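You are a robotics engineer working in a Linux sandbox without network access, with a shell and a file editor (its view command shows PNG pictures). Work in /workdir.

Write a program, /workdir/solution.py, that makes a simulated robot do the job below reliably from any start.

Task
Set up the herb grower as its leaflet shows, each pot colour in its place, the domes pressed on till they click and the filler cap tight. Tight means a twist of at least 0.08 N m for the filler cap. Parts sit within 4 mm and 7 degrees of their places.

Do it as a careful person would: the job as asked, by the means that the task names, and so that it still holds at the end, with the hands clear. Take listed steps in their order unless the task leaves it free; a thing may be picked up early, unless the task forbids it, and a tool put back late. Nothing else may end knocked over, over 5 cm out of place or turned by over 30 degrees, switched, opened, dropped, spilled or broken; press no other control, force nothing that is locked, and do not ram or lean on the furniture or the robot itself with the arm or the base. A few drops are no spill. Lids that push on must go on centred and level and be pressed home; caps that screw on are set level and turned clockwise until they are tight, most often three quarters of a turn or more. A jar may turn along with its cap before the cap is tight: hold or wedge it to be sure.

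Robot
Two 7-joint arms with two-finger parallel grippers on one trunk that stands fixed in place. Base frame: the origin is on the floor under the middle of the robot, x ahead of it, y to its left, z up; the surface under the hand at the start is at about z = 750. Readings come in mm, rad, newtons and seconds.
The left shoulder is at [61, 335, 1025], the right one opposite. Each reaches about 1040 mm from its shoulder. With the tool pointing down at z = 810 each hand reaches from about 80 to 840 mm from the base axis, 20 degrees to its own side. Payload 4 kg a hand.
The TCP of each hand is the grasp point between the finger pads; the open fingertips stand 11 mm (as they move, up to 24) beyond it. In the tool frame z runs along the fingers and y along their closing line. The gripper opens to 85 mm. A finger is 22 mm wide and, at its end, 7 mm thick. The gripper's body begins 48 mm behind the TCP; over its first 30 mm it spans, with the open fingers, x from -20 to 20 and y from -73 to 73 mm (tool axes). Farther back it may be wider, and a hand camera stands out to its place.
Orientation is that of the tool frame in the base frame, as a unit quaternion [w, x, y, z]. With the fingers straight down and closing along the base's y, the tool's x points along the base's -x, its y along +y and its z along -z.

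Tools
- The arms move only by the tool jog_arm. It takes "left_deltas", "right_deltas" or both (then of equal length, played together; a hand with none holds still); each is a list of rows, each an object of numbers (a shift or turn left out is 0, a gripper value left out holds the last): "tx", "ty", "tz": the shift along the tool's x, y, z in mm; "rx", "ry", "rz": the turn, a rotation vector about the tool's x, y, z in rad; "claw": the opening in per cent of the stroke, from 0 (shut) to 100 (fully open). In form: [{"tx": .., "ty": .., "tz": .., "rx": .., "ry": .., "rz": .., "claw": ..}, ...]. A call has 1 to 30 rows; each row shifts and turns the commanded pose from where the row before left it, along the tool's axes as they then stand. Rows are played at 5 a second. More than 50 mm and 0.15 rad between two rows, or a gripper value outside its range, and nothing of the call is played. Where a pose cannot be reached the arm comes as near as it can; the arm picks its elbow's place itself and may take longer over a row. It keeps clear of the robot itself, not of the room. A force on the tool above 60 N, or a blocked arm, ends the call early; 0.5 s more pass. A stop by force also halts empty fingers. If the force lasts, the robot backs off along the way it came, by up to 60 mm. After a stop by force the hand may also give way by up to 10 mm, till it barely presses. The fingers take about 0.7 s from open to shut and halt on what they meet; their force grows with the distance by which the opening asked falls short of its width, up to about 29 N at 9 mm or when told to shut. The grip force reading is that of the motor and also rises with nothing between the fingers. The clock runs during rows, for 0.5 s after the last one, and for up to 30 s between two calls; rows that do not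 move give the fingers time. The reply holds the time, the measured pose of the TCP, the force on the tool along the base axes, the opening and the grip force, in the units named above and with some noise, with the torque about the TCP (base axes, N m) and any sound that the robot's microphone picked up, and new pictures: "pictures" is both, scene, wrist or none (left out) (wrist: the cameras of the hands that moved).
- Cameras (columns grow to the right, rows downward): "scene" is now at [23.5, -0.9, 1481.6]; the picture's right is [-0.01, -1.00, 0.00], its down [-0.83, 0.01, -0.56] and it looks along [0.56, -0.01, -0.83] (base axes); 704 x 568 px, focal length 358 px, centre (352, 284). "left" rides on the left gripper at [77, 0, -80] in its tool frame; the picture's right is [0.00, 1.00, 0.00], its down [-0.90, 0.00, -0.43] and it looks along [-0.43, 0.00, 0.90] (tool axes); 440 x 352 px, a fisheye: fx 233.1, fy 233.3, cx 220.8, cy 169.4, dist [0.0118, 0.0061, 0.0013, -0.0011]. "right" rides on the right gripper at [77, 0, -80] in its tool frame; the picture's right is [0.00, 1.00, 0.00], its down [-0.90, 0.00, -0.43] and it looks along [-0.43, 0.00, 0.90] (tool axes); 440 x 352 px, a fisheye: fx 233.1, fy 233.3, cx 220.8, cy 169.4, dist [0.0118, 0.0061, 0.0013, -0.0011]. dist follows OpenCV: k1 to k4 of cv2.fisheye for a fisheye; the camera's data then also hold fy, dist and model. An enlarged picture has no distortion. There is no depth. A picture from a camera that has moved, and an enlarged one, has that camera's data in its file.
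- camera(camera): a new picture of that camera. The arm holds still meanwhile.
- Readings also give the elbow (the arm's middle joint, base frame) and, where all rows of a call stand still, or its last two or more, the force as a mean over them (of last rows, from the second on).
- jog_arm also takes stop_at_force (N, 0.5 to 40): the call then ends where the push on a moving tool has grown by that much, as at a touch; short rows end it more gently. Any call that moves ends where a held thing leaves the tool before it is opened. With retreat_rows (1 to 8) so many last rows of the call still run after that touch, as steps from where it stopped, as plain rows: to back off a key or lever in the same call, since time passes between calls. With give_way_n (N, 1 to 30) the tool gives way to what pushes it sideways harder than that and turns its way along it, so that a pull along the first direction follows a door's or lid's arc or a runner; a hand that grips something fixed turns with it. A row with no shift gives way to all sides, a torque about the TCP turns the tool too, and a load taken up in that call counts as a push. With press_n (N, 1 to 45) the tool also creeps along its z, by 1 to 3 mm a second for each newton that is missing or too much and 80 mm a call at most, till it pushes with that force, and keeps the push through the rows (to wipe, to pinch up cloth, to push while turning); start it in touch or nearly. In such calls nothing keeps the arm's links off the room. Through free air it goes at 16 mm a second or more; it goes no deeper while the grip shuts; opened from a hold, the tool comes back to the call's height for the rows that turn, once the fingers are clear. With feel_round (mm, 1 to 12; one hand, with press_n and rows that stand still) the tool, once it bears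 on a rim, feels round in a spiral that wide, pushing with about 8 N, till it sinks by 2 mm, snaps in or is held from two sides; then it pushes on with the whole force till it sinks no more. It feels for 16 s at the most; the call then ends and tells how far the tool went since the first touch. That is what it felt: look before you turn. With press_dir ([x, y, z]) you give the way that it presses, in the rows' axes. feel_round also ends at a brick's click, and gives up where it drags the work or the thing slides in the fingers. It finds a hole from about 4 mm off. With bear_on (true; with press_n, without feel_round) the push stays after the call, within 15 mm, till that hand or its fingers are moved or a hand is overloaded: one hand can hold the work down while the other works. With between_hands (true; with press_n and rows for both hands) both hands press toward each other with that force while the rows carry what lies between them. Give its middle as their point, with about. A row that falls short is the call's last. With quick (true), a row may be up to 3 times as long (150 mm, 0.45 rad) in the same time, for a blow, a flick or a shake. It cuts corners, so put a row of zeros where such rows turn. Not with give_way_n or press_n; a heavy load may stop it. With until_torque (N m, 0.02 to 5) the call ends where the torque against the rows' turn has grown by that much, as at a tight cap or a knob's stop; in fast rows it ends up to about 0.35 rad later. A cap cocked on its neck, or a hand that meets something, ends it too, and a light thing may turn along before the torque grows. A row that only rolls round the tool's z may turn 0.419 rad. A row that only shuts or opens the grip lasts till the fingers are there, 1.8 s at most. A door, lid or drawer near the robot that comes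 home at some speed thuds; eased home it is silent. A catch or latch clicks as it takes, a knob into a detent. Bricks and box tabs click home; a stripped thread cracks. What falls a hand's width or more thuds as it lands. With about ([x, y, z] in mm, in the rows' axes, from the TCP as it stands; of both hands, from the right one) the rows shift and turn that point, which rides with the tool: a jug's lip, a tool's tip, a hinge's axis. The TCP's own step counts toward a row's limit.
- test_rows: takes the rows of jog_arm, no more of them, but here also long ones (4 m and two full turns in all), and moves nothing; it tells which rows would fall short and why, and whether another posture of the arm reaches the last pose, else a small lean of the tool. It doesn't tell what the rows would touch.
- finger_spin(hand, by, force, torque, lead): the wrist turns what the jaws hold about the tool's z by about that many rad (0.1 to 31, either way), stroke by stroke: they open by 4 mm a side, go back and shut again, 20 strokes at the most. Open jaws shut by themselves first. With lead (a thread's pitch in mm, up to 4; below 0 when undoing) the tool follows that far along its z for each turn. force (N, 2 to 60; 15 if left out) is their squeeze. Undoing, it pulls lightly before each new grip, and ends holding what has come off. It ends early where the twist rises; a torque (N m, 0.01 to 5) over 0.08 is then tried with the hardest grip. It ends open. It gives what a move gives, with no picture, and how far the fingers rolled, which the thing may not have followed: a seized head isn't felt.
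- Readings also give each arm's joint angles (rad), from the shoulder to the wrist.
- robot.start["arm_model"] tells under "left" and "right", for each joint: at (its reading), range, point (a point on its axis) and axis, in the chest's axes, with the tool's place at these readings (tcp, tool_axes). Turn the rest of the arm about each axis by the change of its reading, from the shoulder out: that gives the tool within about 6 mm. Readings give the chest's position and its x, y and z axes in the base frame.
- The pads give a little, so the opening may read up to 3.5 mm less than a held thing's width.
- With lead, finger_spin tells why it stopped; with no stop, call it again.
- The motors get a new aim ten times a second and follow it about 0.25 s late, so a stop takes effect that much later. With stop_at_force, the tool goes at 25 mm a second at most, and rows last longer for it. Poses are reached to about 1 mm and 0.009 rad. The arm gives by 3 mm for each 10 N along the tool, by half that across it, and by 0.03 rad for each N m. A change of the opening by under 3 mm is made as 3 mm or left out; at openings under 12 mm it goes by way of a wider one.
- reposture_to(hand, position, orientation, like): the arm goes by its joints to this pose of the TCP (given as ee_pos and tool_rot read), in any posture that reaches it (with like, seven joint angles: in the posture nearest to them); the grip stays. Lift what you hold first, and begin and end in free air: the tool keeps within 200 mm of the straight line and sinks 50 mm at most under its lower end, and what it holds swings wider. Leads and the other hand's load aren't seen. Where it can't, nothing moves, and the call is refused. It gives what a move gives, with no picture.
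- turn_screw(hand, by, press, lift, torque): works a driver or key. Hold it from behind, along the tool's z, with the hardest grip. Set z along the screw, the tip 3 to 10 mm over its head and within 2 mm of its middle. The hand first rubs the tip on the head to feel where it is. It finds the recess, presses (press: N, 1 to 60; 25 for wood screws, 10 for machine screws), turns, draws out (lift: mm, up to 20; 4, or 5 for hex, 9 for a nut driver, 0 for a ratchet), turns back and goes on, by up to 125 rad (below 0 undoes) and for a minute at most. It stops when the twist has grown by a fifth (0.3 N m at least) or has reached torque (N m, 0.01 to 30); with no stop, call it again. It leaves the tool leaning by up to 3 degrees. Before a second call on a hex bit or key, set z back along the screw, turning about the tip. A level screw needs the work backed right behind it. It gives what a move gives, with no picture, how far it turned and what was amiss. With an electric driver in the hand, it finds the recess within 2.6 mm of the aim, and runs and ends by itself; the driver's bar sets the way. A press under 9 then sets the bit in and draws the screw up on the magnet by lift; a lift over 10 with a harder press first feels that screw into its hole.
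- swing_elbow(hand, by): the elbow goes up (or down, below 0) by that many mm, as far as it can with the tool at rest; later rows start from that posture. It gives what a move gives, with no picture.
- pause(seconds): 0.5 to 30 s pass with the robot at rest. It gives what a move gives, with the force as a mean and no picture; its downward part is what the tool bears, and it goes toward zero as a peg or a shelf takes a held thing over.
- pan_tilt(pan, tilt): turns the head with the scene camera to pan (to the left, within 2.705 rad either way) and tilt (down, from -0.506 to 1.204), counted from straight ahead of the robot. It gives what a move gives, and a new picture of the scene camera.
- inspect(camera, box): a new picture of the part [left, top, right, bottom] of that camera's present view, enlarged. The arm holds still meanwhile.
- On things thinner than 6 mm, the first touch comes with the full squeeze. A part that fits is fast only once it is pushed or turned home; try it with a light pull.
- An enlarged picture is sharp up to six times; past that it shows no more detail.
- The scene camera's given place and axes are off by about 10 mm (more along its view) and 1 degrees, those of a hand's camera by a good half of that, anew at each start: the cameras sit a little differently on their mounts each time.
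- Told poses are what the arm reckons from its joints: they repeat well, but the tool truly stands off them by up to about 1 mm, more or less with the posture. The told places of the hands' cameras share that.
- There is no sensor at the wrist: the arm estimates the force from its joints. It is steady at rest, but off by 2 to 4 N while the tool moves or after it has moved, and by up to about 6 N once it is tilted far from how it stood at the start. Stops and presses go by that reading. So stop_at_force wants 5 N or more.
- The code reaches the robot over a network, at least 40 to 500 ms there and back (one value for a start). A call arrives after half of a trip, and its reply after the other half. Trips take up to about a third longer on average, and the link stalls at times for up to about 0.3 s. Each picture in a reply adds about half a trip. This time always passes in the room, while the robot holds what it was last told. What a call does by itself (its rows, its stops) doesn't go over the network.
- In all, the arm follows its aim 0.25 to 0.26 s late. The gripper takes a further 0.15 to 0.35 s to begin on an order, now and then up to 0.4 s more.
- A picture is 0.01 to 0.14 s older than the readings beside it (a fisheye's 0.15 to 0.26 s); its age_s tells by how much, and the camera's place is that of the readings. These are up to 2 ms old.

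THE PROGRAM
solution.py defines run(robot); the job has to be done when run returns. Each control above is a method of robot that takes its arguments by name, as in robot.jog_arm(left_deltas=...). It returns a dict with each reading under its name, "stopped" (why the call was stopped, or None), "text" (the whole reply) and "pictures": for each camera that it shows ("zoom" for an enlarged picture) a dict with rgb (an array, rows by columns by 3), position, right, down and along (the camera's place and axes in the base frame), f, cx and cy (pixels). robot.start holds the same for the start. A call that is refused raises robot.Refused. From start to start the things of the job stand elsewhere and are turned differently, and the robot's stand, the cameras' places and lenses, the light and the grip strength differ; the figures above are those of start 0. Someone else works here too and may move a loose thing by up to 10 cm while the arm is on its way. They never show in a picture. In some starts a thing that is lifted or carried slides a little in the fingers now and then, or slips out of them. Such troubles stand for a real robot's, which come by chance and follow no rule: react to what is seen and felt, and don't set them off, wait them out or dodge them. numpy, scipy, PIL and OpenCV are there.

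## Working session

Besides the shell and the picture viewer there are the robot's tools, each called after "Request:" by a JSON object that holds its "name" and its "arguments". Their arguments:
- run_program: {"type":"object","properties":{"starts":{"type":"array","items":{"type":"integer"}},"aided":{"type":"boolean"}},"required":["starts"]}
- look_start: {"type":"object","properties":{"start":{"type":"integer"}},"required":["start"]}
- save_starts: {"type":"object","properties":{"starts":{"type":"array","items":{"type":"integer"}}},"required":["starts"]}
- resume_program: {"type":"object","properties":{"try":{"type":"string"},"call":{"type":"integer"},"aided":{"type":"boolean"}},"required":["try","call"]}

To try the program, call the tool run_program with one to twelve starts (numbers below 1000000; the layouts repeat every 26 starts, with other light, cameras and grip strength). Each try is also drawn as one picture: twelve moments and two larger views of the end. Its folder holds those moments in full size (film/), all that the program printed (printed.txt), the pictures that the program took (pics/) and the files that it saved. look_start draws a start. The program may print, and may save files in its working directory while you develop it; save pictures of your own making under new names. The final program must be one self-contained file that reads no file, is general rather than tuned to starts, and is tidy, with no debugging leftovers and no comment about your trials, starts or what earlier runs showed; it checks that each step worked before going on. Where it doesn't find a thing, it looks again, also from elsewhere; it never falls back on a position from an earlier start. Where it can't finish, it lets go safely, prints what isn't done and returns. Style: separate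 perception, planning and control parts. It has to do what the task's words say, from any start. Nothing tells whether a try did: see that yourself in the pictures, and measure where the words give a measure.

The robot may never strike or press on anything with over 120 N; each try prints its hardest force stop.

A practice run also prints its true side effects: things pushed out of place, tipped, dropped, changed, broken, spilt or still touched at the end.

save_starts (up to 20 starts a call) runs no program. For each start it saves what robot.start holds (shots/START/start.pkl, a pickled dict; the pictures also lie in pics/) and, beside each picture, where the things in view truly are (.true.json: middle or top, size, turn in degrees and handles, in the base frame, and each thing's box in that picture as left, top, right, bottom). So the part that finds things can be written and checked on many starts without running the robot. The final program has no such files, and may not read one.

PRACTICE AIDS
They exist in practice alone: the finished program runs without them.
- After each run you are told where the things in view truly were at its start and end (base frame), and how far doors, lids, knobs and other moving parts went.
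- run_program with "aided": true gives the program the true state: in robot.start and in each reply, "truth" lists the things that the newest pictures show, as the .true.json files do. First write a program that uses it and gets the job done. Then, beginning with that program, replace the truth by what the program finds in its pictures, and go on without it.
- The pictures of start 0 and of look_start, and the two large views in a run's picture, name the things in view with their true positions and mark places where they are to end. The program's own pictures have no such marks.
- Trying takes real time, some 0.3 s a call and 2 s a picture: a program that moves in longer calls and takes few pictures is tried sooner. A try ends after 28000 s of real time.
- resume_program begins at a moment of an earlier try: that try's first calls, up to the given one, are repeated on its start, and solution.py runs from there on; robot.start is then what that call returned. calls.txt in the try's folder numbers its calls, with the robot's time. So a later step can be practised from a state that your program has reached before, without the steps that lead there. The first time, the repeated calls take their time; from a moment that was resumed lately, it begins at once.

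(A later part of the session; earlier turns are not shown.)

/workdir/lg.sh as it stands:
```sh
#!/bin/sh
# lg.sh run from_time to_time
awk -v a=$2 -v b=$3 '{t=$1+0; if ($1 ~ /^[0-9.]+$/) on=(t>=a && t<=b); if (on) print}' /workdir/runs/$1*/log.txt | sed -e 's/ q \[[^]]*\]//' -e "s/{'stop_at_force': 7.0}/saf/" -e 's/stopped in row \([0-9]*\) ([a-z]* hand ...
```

```bash
cd /workdir; echo ---1a; ./lg.sh 015_start1 262 292 170; echo ---1b; ./lg.sh 015_start1 690 830 170 | grep -v "r 3 \[\|l 3 \[" | head -60
```

```text
---1a
 267.1 #145 l 23 [483.1 538. 868.5] yaw 90 tilt 5 F [-0.6, -1.2, 1.4] g 84.8 
 267.1 notice [146] 0.3s green pot [485.1 539.4 775.5] 0.88
 267.1 plan green pot [485.1 539.4 775.5] 0.5s cost 1.7 side 1 pick [485.1 538.4 807.6] yaw 90 tilt 5 gap 71 drop 6.0 -> seat [533.6 -28.5 842.6] yaw -75 tilt 5
 270.1 #148 l 3 [485.5 538.3 837.5] yaw 90 tilt 5 F [-0.7, -0.1, -0.1] g 70.9 
 272.7 #149 l 8 {'stop_at_force': 7} [485.5 539.2 815. ] yaw 90 tilt 5 F [-0.5, 0.2, 2.4] g 71.6 TOUCH8 
 274.3 #150 l 4 {'stop_at_force': 7} [484.7 538.3 808. ] yaw 90 tilt 5 F [-0.9, 1.6, 4.2] g 72.8 
 276.5 #151 l 1 [485. 537.2 806.1] yaw 90 tilt 5 F [-0.1, 1.0, 1.3] g 0.0 
 278.3 #152 l 1 [485. 537.2 806.1] yaw 90 tilt 5 F [-0.1, 0.9, 1.2] g 71.2 
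 278.3 >> The fingers missed the green pot.
 279.9 #153 l 4 [484.1 538. 856.1] yaw 90 tilt 5 F [0.4, 0.3, -0.8] g 71.2 
 279.9 plan green pot [485.1 539.4 775.5] 0.6s cost 2.0 side 1 pick [485.1 537.4 808.3] yaw -90 tilt -10 gap 71 drop 6.0 -> seat [532.8 -31.2 843.3] yaw -120 tilt -10
 287.0 #155 l 27 [486.1 518.7 865.4] yaw -90 tilt -10 F [0.1, -0.1, 0.4] g 85.2 
 287.0 notice [156] 0.7s green pot [546.3 517.8 768.7] tilt 77 0.75; lamp pole [592.3 785.3 756. ] tilt 90 0.56
 290.5 #158 l 6 [485.5 437.2 979.4] yaw -90 tilt -10 F [0.2, -1.4, 0.8] g 85.2 
 290.5 notice [159] 2.0s lamp pole [558.1 475.2 756. ] tilt 90 0.91; green pot [546.7 517.7 768.7] tilt 77 0.80; lamp pole [470.2 862.8 756. ] tilt 90 0.67; lamp pole [59
 290.5 plan green pot [546.7 517.7 768.7] 7.6s cost 10.5 side 1 pick [524.2 527.2 786.9] yaw -23 tilt 25 gap 71 drop 0.0 -> STOP [540. 357.8 803.4] yaw -90 tilt -52
---1b
 698.6 #381 r 20 [ 494.3 -626.6 1002.8] yaw -30 tilt 25 F [-1.4, 1.7, 0.9] g 85.2 
 698.6 notice [382] 2.1s dome [ 522.3 -521.8 769. ] tilt 90 0.55; lamp pole [ 614.8 -857.1 756. ] tilt 90 0.54; dome [ 519.6 -616.9 769. ] tilt 90 0.51
 702.9 notice [385] 2.2s dome [ 520.1 -616. 769. ] tilt 90 0.57; lamp pole [ 614.5 -856.5 756. ] tilt 90 0.54; dome [ 517.7 -521.6 769. ] tilt 90 0.50
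 702.9 plan dome [ 425.8 -354.2 768.5] 1.2s cost 1.4 side -1 pick [ 425.8 -354.2 783.2] yaw 30 tilt 0 gap 64 drop 0.0 -> seat [534.3 -30.7 861.9] yaw 60 tilt -0
 710.9 #387 r 15 [ 425.1 -352.8 853. ] yaw 30 tilt 0 F [-2.2, 0.0, 0.8] g 85.2 
 710.9 notice [388] 0.4s dome [ 426.4 -354.1 768.5] 0.86
 710.9 plan dome [ 426.4 -354.1 768.5] 1.1s cost 1.4 side -1 pick [ 426.4 -354.1 783.2] yaw 30 tilt 0 gap 64 drop 0.0 -> seat [534.3 -30.7 861.9] yaw 60 tilt -0
 717.5 #391 r 11 {'stop_at_force': 7} [ 426.9 -353.7 782.9] yaw 30 tilt 0 F [-0.8, 0.2, 0.0] g 64.0 
 719.5 #392 r 1 [ 427. -353.7 783.2] yaw 30 tilt 0 F [-1.0, 0.1, 0.3] g 34.5 
 724.3 #394 r 18 [535.2 -30. 903. ] yaw 60 tilt 0 F [-0.9, 0.4, 1.4] g 34.1 
 724.3 fit 395 dome q 0.82 moved [ 0.1 -0.1 0. ] [ 0.1 -0.1 0. ] 
 724.3 fit 395 dome q 1.00 moved [0.8 0.8 1.7] [-0.7 0.5 0. ] 
 724.3 fit 395 green pot q 0.93 moved [-0.1 -0. 0. ] [ 0. 0. -0.] true-err [ 0.2 -0.2 0.5] tilt 0 yaw -153.0
 728.5 #397 r 6 {'stop_at_force': 7} [536. -27.5 873.6] yaw 61 tilt 0 F [-0.8, -1.1, 0.1] g 36.8 
 730.3 #398 r 5 {'stop_at_force': 7} [535.4 -27.6 865.3] yaw 60 tilt 0 F [-0.9, 2.1, 1.8] g 36.8 TOUCH5 
 731.7 #399 r 4 {'stop_at_force': 7} [536. -27.9 865.4] yaw 60 tilt -0 F [-0.1, 0.2, 1.2] g 36.8 TOUCH3 
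 733.5 #400 r 5 {'press_n': 12} [536.1 -27.6 865.2] yaw 60 tilt 0 F [-2.8, -2.2, 12.7] g 36.8 
 740.4 #401 r 5 {'press_n': 28, 'feel_round': 3} [534. -30.5 858.6] yaw 60 tilt 0 F [-1.9, -0.3, 1.8] g 36.8 {'went': [-1.9, -2.8, -6.4]} S5 (right hand): it sank and bea
 742.2 #402 r 5 {'press_n': 28} [535.3 -30. 858.7] yaw 60 tilt 0 F [-6.8, -7.2, 27.7] g 36.8 
 744.0 #403 r 5 {'press_n': 36} [535.3 -30. 858.7] yaw 60 tilt 0 F [-8.1, -7.2, 35.6] g 36.8 
 747.2 #406 r 4 [535.3 -27.6 890.9] yaw 60 tilt -0 F [-2.0, -1.9, -0.2] g 36.8 
 747.2 fit 407 dome q 0.73 moved [0.1 0.4 0. ] [ 0.2 -0.1 -0. ] 
 747.2 fit 407 dome q 0.96 moved [0.3 0.6 1.4] [-0.7 0.3 0. ] 
 747.2 fit 407 green pot q 0.99 moved [ 0.2 -0. 0. ] [ 0. 0. -0.] true-err [-0.1 -0.2 0.5] tilt 0 yaw -149.0
 751.4 #409 r 6 {'stop_at_force': 7} [535.5 -29.2 873.2] yaw 60 tilt -0 F [0.4, -0.2, 2.2] g 36.8 
 753.3 #410 r 5 {'stop_at_force': 7} [535.4 -27.7 865.2] yaw 60 tilt -0 F [-1.3, -1.4, 0.2] g 36.8 TOUCH5 
 754.9 #411 r 4 {'stop_at_force': 7} [535.1 -28. 865.2] yaw 60 tilt 0 F [-1.3, -0.5, 0.5] g 36.8 TOUCH4 
 756.7 #412 r 5 {'press_n': 12} [535.3 -27.9 865.1] yaw 61 tilt 0 F [-3.7, -1.8, 12.6] g 36.8 
 761.2 #413 r 5 {'press_n': 28, 'feel_round': 3} [532.5 -30.7 858.7] yaw 60 tilt 0 F [-1.9, 0.0, 1.6] g 36.8 {'went': [-3.0, -2.7, -6.3]} S5 (right hand): it sank and bea
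 763.0 #414 r 5 {'press_n': 28} [533.7 -30.1 858.5] yaw 60 tilt 0 F [-7.5, -4.0, 28.3] g 36.8 
 764.8 #415 r 5 {'press_n': 36} [533.8 -30. 858.5] yaw 60 tilt 1 F [-8.9, -4.5, 36.0] g 36.8 
 768.1 #418 r 4 [534.3 -28.1 891.6] yaw 60 tilt -0 F [-2.8, 1.2, 0.2] g 36.8 
 768.1 fit 419 dome q 0.77 moved [0.2 0.3 0. ] [ 0.1 -0. -0. ] 
 768.1 fit 419 dome q 1.00 moved [0.6 0.2 0.9] [-0.2 0.2 -0. ] 
 768.1 fit 419 green pot q 0.95 moved [ 0.2 -0. 0. ] [ 0. 0. -0.] true-err [0.1 0.3 0.5] tilt 0 yaw -141.0
 772.2 #421 r 6 {'stop_at_force': 7} [534. -28.8 873.6] yaw 60 tilt -0 F [-0.8, -0.3, 0.4] g 36.8 
 774.0 #422 r 5 {'stop_at_force': 7} [533.1 -28.7 864.5] yaw 61 tilt -0 F [-1.5, -0.6, 1.3] g 36.8 TOUCH5 
 775.7 #423 r 4 {'stop_at_force': 7} [533.8 -28.4 859. ] yaw 60 tilt -0 F [-2.2, -1.1, 2.1] g 36.8 
 777.5 #424 r 5 {'press_n': 12} [533.8 -28.4 858.9] yaw 60 tilt -0 F [-4.7, -3.3, 12.5] g 36.8 
 779.3 #425 r 5 {'press_n': 28} [534. -28.3 858.8] yaw 60 tilt -0 F [-8.5, -7.0, 28.9] g 36.8 
 781.1 #426 r 5 {'press_n': 36} [534.1 -28.2 858.8] yaw 60 tilt -0 F [-10.2, -8.8, 37.0] g 36.8 
 782.5 >> Trouble: the dome does not go in.
 787.3 #429 r 18 [ 428.2 -353.3 788. ] yaw 30 tilt -1 F [-1.6, -0.7, 1.5] g 36.8 
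 789.6 #430 r 6 {'stop_at_force': 7} [ 429.5 -352.8 779.3] yaw 30 tilt -0 F [-2.1, -0.4, 2.0] g 36.8 TOUCH6 
 791.0 #431 r 1 [ 429.6 -352.8 779.3] yaw 30 tilt -0 F [-1.9, -0.4, 1.7] g 48.8 
 792.3 plan dome [ 426.8 -354.5 764.7] 1.3s cost 1.5 side -1 pick [ 426.8 -354.5 779.3] yaw -15 tilt 0 gap 64 drop 0.0 -> seat [532.1 -31.7 861.9] yaw 60 tilt -0
 796.9 #434 r 10 [ 426.8 -354.9 847.5] yaw -15 tilt -0 F [-2.4, -1.0, 2.5] g 84.8 
 796.9 notice [435] 0.4s dome [ 429.1 -354.2 768.6] 0.79
 796.9 plan dome [ 429.1 -354.2 768.6] 1.2s cost 1.5 side -1 pick [ 429.1 -354.2 783.2] yaw -15 tilt 0 gap 64 drop 0.0 -> seat [532.1 -31.7 861.9] yaw 60 tilt -0
 803.6 #438 r 11 {'stop_at_force': 7} [ 428.9 -354.6 783.2] yaw -15 tilt 0 F [-1.1, -0.2, 0.6] g 64.0 
 805.8 #439 r 1 [ 429.1 -354.6 783.5] yaw -15 tilt 0 F [-0.6, -0.7, 1.3] g 35.2 
 810.5 #441 r 18 [532.3 -31. 902.4] yaw 60 tilt 0 F [-2.6, -1.8, 0.7] g 35.2 
 810.5 fit 442 dome q 0.96 moved [ 0. -0.3 0. ] [-0.3 0.1 -0. ] 
 810.5 fit 442 dome q 0.95 moved [0.4 0.4 0.8] [-0.5 0.3 -0. ] 
 810.5 fit 442 green pot q 0.89 moved [ 0.1 -0. -0. ] [-0. 0. 0.] true-err [0.2 0.8 0.5] tilt 0 yaw -141.0
 814.5 #444 r 6 {'stop_at_force': 7} [532.2 -31.3 873.4] yaw 60 tilt -0 F [-1.4, -0.8, 0.2] g 38.0 
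 816.6 #445 r 5 {'stop_at_force': 7} [531.9 -31.1 862.7] yaw 60 tilt 0 F [-2.7, 0.4, 1.8] g 38.0 TOUCH5 
 818.4 #446 r 5 {'press_n': 12} [532.4 -30.4 862.2] yaw 60 tilt 0 F [-5.0, -1.7, 12.5] g 38.0 
 820.1 #447 r 5 {'press_n': 28} [532.9 -30. 858.8] yaw 60 tilt 1 F [-4.1, -3.4, 26.0] g 38.0 {'heard': 'snap'} 
 823.8 #449 r 1 [533. -30.2 858.9] yaw 60 tilt 1 F [-1.2, -0.9, 1.3] g 48.8 
```

```bash
cd /workdir; echo ---9; ./lg.sh 015_start9 895 960 190; echo ---21; ./lg.sh 015_start21 112 150 190 | grep -v "^ [a-z]" | head -30;  ./lg.sh 015_start21 420 430 190 | head
```

```text
---9
 900.0 #481 r 21 [ 629.7 -345.9 785.7] yaw 0 tilt -0 F [-2.7, 0.1, -1.3] g 56.0 
 902.6 #482 r 9 {'stop_at_force': 7} [ 630.9 -344.8 771.5] yaw 0 tilt -0 F [-2.0, -0.2, 0.4] g 56.0 TOUCH9 
 903.9 #483 r 1 [ 630.6 -345.7 771.3] yaw 0 tilt -0 F [-1.6, -0.2, -0.4] g 66.4 
 905.1 #484 r 3 [ 630.6 -345.4 811.2] yaw 0 tilt -0 F [-0.9, 0.6, -1.4] g 66.4 
 905.1 plan lamp [ 660.7 -378.3 765.9] 0.2s cost 2.8 side -1 pick [ 660.8 -427.7 781.6] yaw -90 tilt 5 gap 54 drop 0.0 -> seat [ 646.7 -139.8 971.9] yaw 0 tilt 5
 909.5 #486 r 16 [ 659.8 -408.4 947.9] yaw -90 tilt 5 F [-1.1, 0.4, -0.3] g 85.2 
 909.5 notice [487] 0.5s lamp [ 661.1 -377.8 766.2] 0.96
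 909.5 plan lamp [ 661.1 -377.8 766.2] 0.2s cost 2.8 side -1 pick [ 661.2 -427.2 781.9] yaw -90 tilt 5 gap 54 drop 0.0 -> seat [ 646.7 -139.8 971.9] yaw 0 tilt 5
 912.3 #489 r 5 [ 661.2 -427.3 820. ] yaw -90 tilt 5 F [-1.6, -0.1, -0.8] g 54.3 
 915.0 #490 r 10 {'stop_at_force': 7} [ 661.2 -427.3 781.6] yaw -90 tilt 5 F [-3.1, 1.6, -0.2] g 54.3 
 917.1 #491 r 1 [ 661.3 -427.6 781.9] yaw -90 tilt 5 F [-3.0, 1.3, -0.4] g 28.9 
 918.8 #493 r 23 [ 660.6 -428.2 890.8] yaw -90 tilt 5 F [-2.0, -0.2, 0.5] g 0.0 S4 (right hand): the held thing left the tool 
 918.8 >> Trouble: the lamp left the fingers.
 920.1 #494 r 3 [ 660.7 -428. 931. ] yaw -90 tilt 5 F [-1.3, -0.4, -0.4] g 0.0 
 921.8 #496 r 4 [ 659.3 -473.2 972.7] yaw -90 tilt 5 F [-0.8, 0.3, -1.0] g 69.2 
 921.8 notice [497] 0.5s lamp [ 663.1 -387.1 765.9] 0.97; rack [ 505. -436. 762.5] 0.92
 921.8 plan lamp [ 663.1 -387.1 765.9] 0.2s cost 2.8 side -1 pick [ 662.6 -436.5 781.5] yaw -91 tilt 5 gap 54 drop 0.0 -> seat [ 646.7 -139.8 971.9] yaw 0 tilt 5
 924.7 #499 r 4 [ 663.8 -416.5 947.1] yaw -91 tilt 5 F [-1.4, -1.4, -0.4] g 84.8 
 924.7 notice [500] 0.5s lamp [ 663.1 -387.7 765.9] 0.96
 924.7 plan lamp [ 663.1 -387.7 765.9] 0.2s cost 2.8 side -1 pick [ 662.5 -437.1 781.5] yaw -91 tilt 5 gap 54 drop 0.0 -> seat [ 646.7 -139.8 971.9] yaw 0 tilt 5
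 927.6 #502 r 5 [ 661.9 -437.2 819.5] yaw -91 tilt 5 F [-2.4, -0.1, 0.1] g 54.9 
 930.3 #503 r 10 {'stop_at_force': 7} [ 662.3 -437.3 782. ] yaw -91 tilt 5 F [-1.1, 0.4, 1.2] g 54.9 
 932.3 #504 r 1 [ 662.5 -437.3 782.5] yaw -91 tilt 5 F [-1.6, 0.1, 1.1] g 28.3 
 937.8 #506 r 23 [ 646. -140.3 1025. ] yaw -0 tilt 5 F [-1.9, 0.1, -1.0] g 28.3 
 937.8 fit 507 lamp q 0.90 moved [-0.3 -0.1 0. ] [0. 0. 0.] true-err [ 0. -1.2 0.5] tilt 0 yaw -90.0
 937.8 fit 507 lamp q 0.91 moved [-0. -0.1 0.8] [0. 0.5 0. ] true-err [-0.2 -1.1 0.6] tilt 0 yaw -90.0
 939.8 #508 r 3 [ 647. -139.5 1008.5] yaw 0 tilt 5 F [-0.7, -0.9, -0.7] g 28.3 
 941.7 #509 r 6 {'stop_at_force': 7} [ 647.4 -140.4 997. ] yaw -0 tilt 5 F [-2.5, 0.2, -2.6] g 28.3 
 944.3 #510 r 8 {'stop_at_force': 7} [ 647.4 -138.8 974.5] yaw 0 tilt 5 F [-0.7, -0.6, -1.0] g 28.3 TOUCH8 
 946.0 #511 r 5 {'press_n': 10} [ 648.1 -139.6 974.3] yaw 0 tilt 6 F [-1.4, -1.3, 9.4] g 28.3 
 947.2 #512 r 3 [ 648.1 -139.5 974.4] yaw 0 tilt 5 F [-2.5, 0.1, 7.9] g 28.3 
 949.0 #513 r 1 [ 648. -139.7 974.5] yaw 0 tilt 5 F [-2.9, 0.5, -1.0] g 40.0 
 950.3 #514 r 3 [ 646.9 -138.9 1013.1] yaw -0 tilt 5 F [-2.3, 0.1, 0.3] g 40.0 
 952.3 #516 r 5 [ 592.6 -139.9 1098.5] yaw 0 tilt 12 F [-3.3, -0.2, 0.0] g 84.8 
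 952.3 fit 517 pot deck q 1.00 moved [ 0.6 -0.2 0. ] [ 0. -0. -0.1] true-err [-1. 0.1 0.6] tilt 0 yaw -90.0
 952.3 fit 517 lamp q 0.83 moved [ 1. 0.5 -0.1] [-0.1 1.1 -0.3] true-err [ 2.9 -0.4 0.3] tilt 2 yaw -90.0
 952.3 fit 517 lamp q 0.83 moved [0.7 0.5 0. ] [-0. 0. -0.3] true-err [ 2.6 -0.5 0.4] tilt 2 yaw -90.0
 952.3 >> The lamp is in place.
 954.3 #519 l 3 [ 420.9 519.2 1079.9] yaw -0 tilt 10 F [1.7, -1.8, -1.9] g 84.8 
 957.7 #521 r 12 [ 419.9 -520.8 1080.2] yaw 0 tilt 10 F [-1.7, 0.8, -0.7] g 84.8 
---21
 112.0 #55 l 1 [551.4 267.8 789. ] yaw -59 tilt 0 F [1.8, 1.2, 3.5] g 9.9 
 117.4 #57 l 22 [595. 9.2 882.9] yaw 180 tilt 0 F [0.0, 0.9, -1.6] g 9.9 
 117.4 fit 58 pot deck q 0.84 moved [ 0.1 -0.1 -0.1] [-0.1 0.1 0.2] true-err [-4.7 -0.9 0.2] tilt 0 yaw -90.0
 117.4 fit 58 pot deck q 0.83 moved [-0. -0. -0.1] [-0.1 0.3 0.2] true-err [-4.7 -0.8 0.1] tilt 0 yaw -90.0
 117.4 fit 58 tank q 0.29 moved [0.4 0.2 0. ] [ 0. 0. -0.4] 
 124.4 #60 l 28 [ 628.8 10.4 1096.1] yaw -0 tilt 15 F [1.4, 1.5, -0.6] g 9.9 
 124.4 fit 61 tank q 0.26 moved [1.5 0.2 0. ] [0. 0. 0.7] 
 124.4 #62 test_rows left hand would fall short: row 15, 16, 17 (row 15: joint 4 at its end (1 is at the shoulder); short by 8.0 mm and 0.105 rad; no clear posture reaches the last pose from
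 128.9 #64 l 6 [ 539.7 10.9 1059.8] yaw 0 tilt 15 F [2.1, 0.9, -0.1] g 9.9 
 132.7 #65 repo l 0 {'position': [480.0, 50.0, 1080.0]} [ 480.3 50. 1079.6] yaw -60 tilt 5 F [2.2, -0.1, -0.7] g 9.9 
 132.7 #66 test_rows left hand would fall short: row 10, 11 (row 10: joint 4 at its end (1 is at the shoulder); short by 18.0 mm and 0.0 rad; no clear posture reaches the last pose from here
 132.7 >> Trouble: the left arm does not reach [ 646. -44. 1089.].
 136.8 #68 l 15 [548.9 270.6 805.1] yaw -59 tilt 0 F [1.3, 0.6, 1.0] g 9.9 
 139.5 #69 l 10 {'stop_at_force': 7} [550.5 269.7 789. ] yaw -59 tilt 0 F [0.6, 0.5, 1.6] g 9.9 TOUCH10 
 141.0 #70 l 1 [549.4 269.7 789.1] yaw -59 tilt -0 F [0.3, 1.0, 2.1] g 21.2 
 142.3 #71 l 3 [549.8 270. 829.4] yaw -59 tilt -0 F [1.0, 0.4, -0.2] g 21.2 
 142.3 plan pot deck [541.8 284.7 765.4] 0.1s cost 1.9 side 1 pick [552. 267.6 788.8] yaw 121 tilt 0 gap 36 drop 0.0 -> seat [594.7 9.9 850.2] yaw -0 tilt 0
 148.7 #73 l 27 [505.1 344.4 994.1] yaw 121 tilt 0 F [0.0, 1.2, 0.0] g 85.1 
 148.7 notice [74] 1.0s pot deck [537.1 288.9 766.2] 0.83
 148.7 plan pot deck [537.1 288.9 766.2] 0.1s cost 1.9 side 1 pick [547.3 271.7 789.5] yaw 121 tilt 0 gap 36 drop 0.0 -> seat [594.7 9.9 850.2] yaw -0 tilt 0
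 421.5 #248 r 8 {'stop_at_force': 7} [583.7 47.4 861.2] yaw 75 tilt 5 F [0.7, 0.8, -0.2] g 24.4 
 422.8 #249 r 1 [583.7 47.3 861. ] yaw 75 tilt 5 F [0.7, 0.7, -0.2] g 35.6 
 424.1 #250 r 3 [583.1 46.6 907.4] yaw 75 tilt 5 F [-0.5, 0.4, 0.0] g 35.6 
 426.2 #252 r 3 [581.7 35.3 901.6] yaw 75 tilt 5 F [0.1, 0.6, -1.1] g 85.1 
 426.2 fit 253 pot deck q 0.94 moved [ 0.3 -0.2 -0. ] [-0. -0. 0.1] true-err [-0.2 -0.4 -0.1] tilt 0 yaw -90.0
 426.2 fit 253 plug q 0.97 moved [-0.5 0.6 0.5] [-0. -0.1 -0. ] true-err [-0.6 -1.1 0.1] tilt 0 yaw 175.0
 426.2 fit 253 plug q 0.97 moved [-0.6 0.4 0. ] [ 0. -0. 0.] true-err [-0.7 -1.3 -0.3] tilt 0 yaw 175.0
 426.2 >> The plug is in place.
 426.2 == state 253 before plug 11
 426.2 plan plug [ 524. -163.7 761.2] 0.2s NONE
```

```bash
cd /workdir; ls; ls dev runs; wc -l dev/*.py; cat mk.sh res.sh lg.sh; cat dev/hooks.py
```

```text
alltruth.py
col.py
dev
dev_v0
dev_v1
lg.sh
meas.py
meas2.py
mk.sh
mont.py
ovm.py
pics
res.sh
runs
shots
solution.py
start0
t1.py
t10.py
t11.py
t12.py
t13.py
t14.py
t2.py
t3.py
t4.py
t5.py
t6.py
t7.py
t8.py
t9.py
tmp
dev:
dims.py
e1.py
e2.py
e3.py
e4.py
e5.py
e6.py
hooks.py
lib0.py
load.py
p0_geometry.py
p1_kit.py
p2_perception.py
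p3_planning.py
p4_control.py
p5_job.py
sub.py

runs:
002_start1
004_start0
005_start0
006_start1
006_start2
006_start3
006_start4
006_start5
006_start9
007_start0
008_start0
009_start0
009_start2
010_start0
010_start2
011_start0
011_start2
011_start3
011_start4
012_start2
013_start2
014_start2
015_start1
015_start21
015_start3
015_start9
    34 dev/dims.py
    25 dev/e1.py
    15 dev/e2.py
    40 dev/e3.py
    33 dev/e4.py
    28 dev/e5.py
    39 dev/e6.py
   134 dev/hooks.py
    85 dev/lib0.py
    33 dev/load.py
   119 dev/p0_geometry.py
   247 dev/p1_kit.py
   638 dev/p2_perception.py
   299 dev/p3_planning.py
   166 dev/p4_control.py
   335 dev/p5_job.py
    13 dev/sub.py
  2283 total
#!/bin/sh
# usage: mk.sh [final | extra.py]
cd /workdir
if [ "$1" = final ]; then cat dev/p[0-9]_*.py > solution.py; else cat dev/p[0-9]_*.py dev/hooks.py $1 > solution.py; fi
python3 -c "import ast;ast.parse(open('solution.py').read())" && wc -l solution.py
#!/bin/sh
# res.sh run n [extra.py]: build solution.py that resumes from the saved state n of that run
cd /workdir; ./mk.sh $3; python3 -c "
import base64,glob
print('_STATE=%r'%base64.b64encode(open(glob.glob('runs/$1*/states/%04d.z'%$2)[0],'rb').read()))" >> solution.py
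#!/bin/sh
# lg.sh run from_time to_time
awk -v a=$2 -v b=$3 '{t=$1+0; if ($1 ~ /^[0-9.]+$/) on=(t>=a && t<=b); if (on) print}' /workdir/runs/$1*/log.txt | sed -e 's/ q \[[^]]*\]//' -e "s/{'stop_at_force': 7.0}/saf/" -e 's/stopped in row \([0-9]*\) ([a-z]* hand): the force on the tool changed by as much as was asked/TOUCH\1/' -e 's/  */ /g' -e 's/jog_ //' | sed -e "s/; the commanded pose[^{]*/ /" -e "s/stopped in row /S/g" -e "s/the [a-z]* tool went since the first touch/went/" | cut -c1-${4:-200}


# ---------------- development hooks ----------------
import time as _time, os as _os, pickle as _pickle, traceback as _tb
np.set_printoptions(suppress=True, precision=2, linewidth=220)
_S = dict(t=0.0, n=0, truth=None, job=None)
def log(*a):
    with open('log.txt', 'a') as f: print('%6.1f' % _S['t'], *a, file=f)
_print = print
def print(*a, **k):
    if 'file' in k: return _print(*a, **k)
    log('>>', *a)
    if not str(a[0]).endswith('in place.'): _print('%.0f' % _S['t'], *a)
def _ps(p): return '%s r%s' % (p.p.round(1), np.degrees(turn_vector(p.R)).round(1))
def _tool(p):
    c = turn_onto(p.R[:, 2], -Z) @ p.R[:, 0]
    return '%s yaw %.0f tilt %.0f' % (p.p.round(1), np.degrees(bearing(c)), np.degrees(np.arcsin(p.R[2, 0])))
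class _Robot:
    def __init__(s, r):
        s._r = r; s.start = r.start; s.Refused = r.Refused
        if globals().get('_STATE'):
            s.start = dict(r.pause(seconds=0.5)); s.start['pictures'] = {n: r.camera(camera=n)['pictures'][n] for n in ('left', 'right')}
    def __getattr__(s, name):
        f = getattr(s._r, name)
        def call(**kw):
            r = f(**kw); _S['n'] += 1
            _S['t'] = r.get('time_s', _S['t'])
            if r.get('truth'): _S['truth'] = r['truth']
            h = kw.get('hand') or ('left' if 'left_deltas' in kw else 'right')
            if name == 'test_rows':
                if 'fall short' in r['text']: log('  #%d test_rows' % _S['n'], r['text'][:300])
            elif name != 'inspect':
                opt = {k: (np.round(v, 2).tolist() if not isinstance(v, str) else v) for k, v in kw.items() if 'deltas' not in k and k not in ('hand', 'press_dir', 'like', 'orientation')}
                rows = kw.get(h + '_deltas', [])
                w, x, y, z = r[h + '_tool_rot']; P = Pose(r[h + '_ee_pos'], Rotation.from_quat([x, y, z, w]).as_matrix())
                known = ('stopped', 'text', 'pictures', 'time_s', 'truth', 'chest position', 'chest axes', 'head pan, tilt')
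                extra = {k: v for k, v in r.items() if k not in known and not k.startswith(('left_', 'right_', 'left joints', 'right joints', 'stopped'))}
                log('  #%d' % _S['n'], name[:4], h[0], len(rows), opt or '', _tool(P), 'F', r[h + '_ft_force'], 'g', r[h + '_finger_gap'], 'q', np.round(r[h + '_joint angles'], 1), extra or '', r['stopped'] or '')
                if 'feel_round' in kw or name == 'finger_spin':
                    with open('texts.txt', 'a') as g: _print('#%d' % _S['n'], r['text'], file=g)
            return r
        return call
def draw(view, things, covers=(), k=1):
    im = cv2.resize(np.clip(view.rgb[..., ::-1], 0, 255).astype(np.uint8), None, fx=k, fy=k)
    for t, col in things:
        if share_shown(view, t) == 0: continue
        P, N = outline(view, t.kind, t.pose); P = t.pose(P); P = P[view.shows(P, [c for c in covers if c is not t])]
        for u, v in (view.project(P) + .5) * k - .5: cv2.circle(im, (int(round(u)), int(round(v))), 0, col, -1)
        u, v = view.project(t.middle) * k
        if abs(u) < 5000 and abs(v) < 5000 and t.score != 1: cv2.putText(im, '%s%.2f' % (t.kind.name[:3], t.score), (int(u) + 10, int(v)), 0, .4, (255, 0, 0), 1)
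    return im
_look = Hand.look
def _hlook(s, *a, **k):
    v = _look(s, *a, **k); v.n = _S['n']; v.truth = _S['truth']; v.drawn = []
    _os.makedirs('views', exist_ok=True)
    with open('views/%04d.pkl' % v.n, 'wb') as f:
        J = _S['job']; B = J.bench
        ser = lambda T: [(t.kind.name, t.pose.p, t.pose.R, t.score) for t in T]
        _pickle.dump(dict(jpg=cv2.imencode('.png', v.raw)[1], told=(v.told.p, v.told.R), f=v.f, centre=v.centre, name=s.name, wood=s.camera.wood, mount=s.camera.mount, fingers=v.fingers,
                          tool=(s.pose.p, s.pose.R), truth=v.truth, built=ser(B.built) if B else [], loose=ser(B.loose) if B else [], load=ser([s.load]) if s.kind else []), f)
    return v
Hand.look = _hlook
_vinit = View.__init__
def _vi(s, picture, *a): _vinit(s, picture, *a); s.raw = picture['rgb']
View.__init__ = _vi
def _true(view, thing, pose):
    T = [t for t in (getattr(view, 'truth', None) or []) if thing.kind.name.split()[-1] in t['name'] and 'centre' in t]
    if not T: return ''
    m = pose(thing.kind.middle); t = min(T, key=lambda t: length(m - t['centre']))
    return 'true-err %s tilt %s yaw %s' % ((m - t['centre']).round(1), t['tilt'], t['yaw']) if length(m - t['centre']) < 30 else ''
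_fit = fit; _quiet = [0]
def fit(views, thing, *a, **k):
    pose, q = _fit(views, thing, *a, **k)
    if not _quiet[0]:
        v = views[-1]
        log('    fit', v.n, thing.kind.name, 'q %.2f' % q, 'moved', (pose(thing.kind.middle) - thing.middle).round(1), np.degrees(turn_vector(pose.R @ thing.pose.R.T)).round(1), _true(v, thing, pose))
        v.drawn += [(Thing(thing.kind, pose), (255, 0, 255) if not v.drawn else (0, 255, 255))]
        _os.makedirs('ov', exist_ok=True); cv2.imwrite('ov/%04d.jpg' % v.n, draw(v, v.drawn, [c for c in k.get('covers', ()) if c.kind is not v.drawn[0][0].kind or len(v.drawn) == 1]))
    return pose, q
def _hush(f):
    def g(*a, **k):
        _quiet[0] += 1
        try: return f(*a, **k)
        finally: _quiet[0] -= 1
    return g
_cal = _hush(calibrate)
def calibrate(views, tank):
    r = _cal(views, tank); log('calibrated on', len(r), 'tank', _ps(tank.pose), {v.camera.name: (v.camera.mount * [1, 1, 1, 1e3, 1e3, 1e3]).round(1) for v in r}); return r
_notice = _hush(Bench.notice)
def _n(s, views, *a, **k):
    t0 = _time.process_time(); r = _notice(s, views, *a, **k)
    _os.makedirs('ov', exist_ok=True)
    for v in views: cv2.imwrite('ov/%04d.jpg' % v.n, draw(v, [(t, (255, 0, 255)) for t in s.loose], s.built))
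    T = [t for t in s.loose if len(views) > 1 or share_shown(views[0], t, s.built) > .7]
    log('    notice', [v.n for v in views], '%.1fs' % (_time.process_time() - t0), ('\n       ' if len(views) > 1 else '; ').join('%s %s %s%.2f' % (t.kind.name, t.middle.round(1), '' if t.upright else 'tilt %.0f ' % np.degrees(angle_between(t.pose.R[:, 2], Z)), t.score) for t in T))
    return r
Bench.notice = _n
_carve = Bench.carve
def _c(s, views):
    _carve(s, views); a = np.clip((s.clutter - TABLE) * .77, 0, 255).astype(np.uint8); b = np.clip((paint(s.things()) - TABLE > 0) * 80 + (paint(s.things()) - TABLE) * 2, 0, 255).astype(np.uint8)
    cv2.imwrite('map.png', np.dstack([np.where(a > 0, 120, 0).astype(np.uint8), b, a])[::-1, ::-1])
Bench.carve = _c
_plan = plan_part
def plan_part(thing, seat, *a, **k):
    t0 = _time.process_time(); p = _plan(thing, seat, *a, **k)
    log('  plan', thing.kind.name, thing.middle.round(1), '%.1fs' % (_time.process_time() - t0), 'NONE' if p is None else 'cost %.1f side %d pick %s gap %.0f drop %.1f -> %s %s' % (p.cost, p.side, _tool(p.pick), p.gap, p.drop, 'seat' if p.seat is seat else 'STOP', _tool(p.seat.pose @ p.symmetry @ thing.pose.inverse() @ p.pick)))
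    return p
_jinit = Job.__init__
_KN = {k.name: k for k in KINDS + [TANK]}
def _ji(s, robot):
    _S['job'] = s; _jinit(s, robot)
    if globals().get('_STATE'):
        import base64, zlib
        d = _pickle.loads(zlib.decompress(base64.b64decode(_STATE)))
        T = lambda L: [Thing(_KN[n], Pose(p, R), q) for n, p, R, q in L]
        built = T(d['built']); s.bench = Bench(built[0]); s.bench.built = built; s.bench.loose = T(d['loose']); s.bench.clutter = d['clutter']
        for seat, t in zip(s.seats, built): seat.part = t
        for h in s.hands.values(): h.camera.mount, h.camera.wood, h.parked = d['cams'][h.name]
        _S['n'] = d['n'] + 3
_mount = Job.mount
def _m(s, seat):
    ser = lambda T: [(t.kind.name, t.pose.p, t.pose.R, t.score) for t in T]
    _os.makedirs('states', exist_ok=True); import zlib
    with open('states/%04d.z' % _S['n'], 'wb') as f:
        f.write(zlib.compress(_pickle.dumps(dict(n=_S['n'], built=ser(s.bench.built), loose=ser(s.bench.loose), clutter=s.bench.clutter, cams={h.name: (h.camera.mount, h.camera.wood, h.parked) for h in s.hands.values()}))))
    log('== state', _S['n'], 'before', seat.kind.name, s.seats.index(seat))
    return _mount(s, seat)
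Job.mount = _m
Job.__init__ = _ji
_run = run
def run(robot):
    try: (globals().get('experiment') or _run)(_Robot(robot))
    except Exception:
        log(_tb.format_exc()); _print(_tb.format_exc()[-90:])
```

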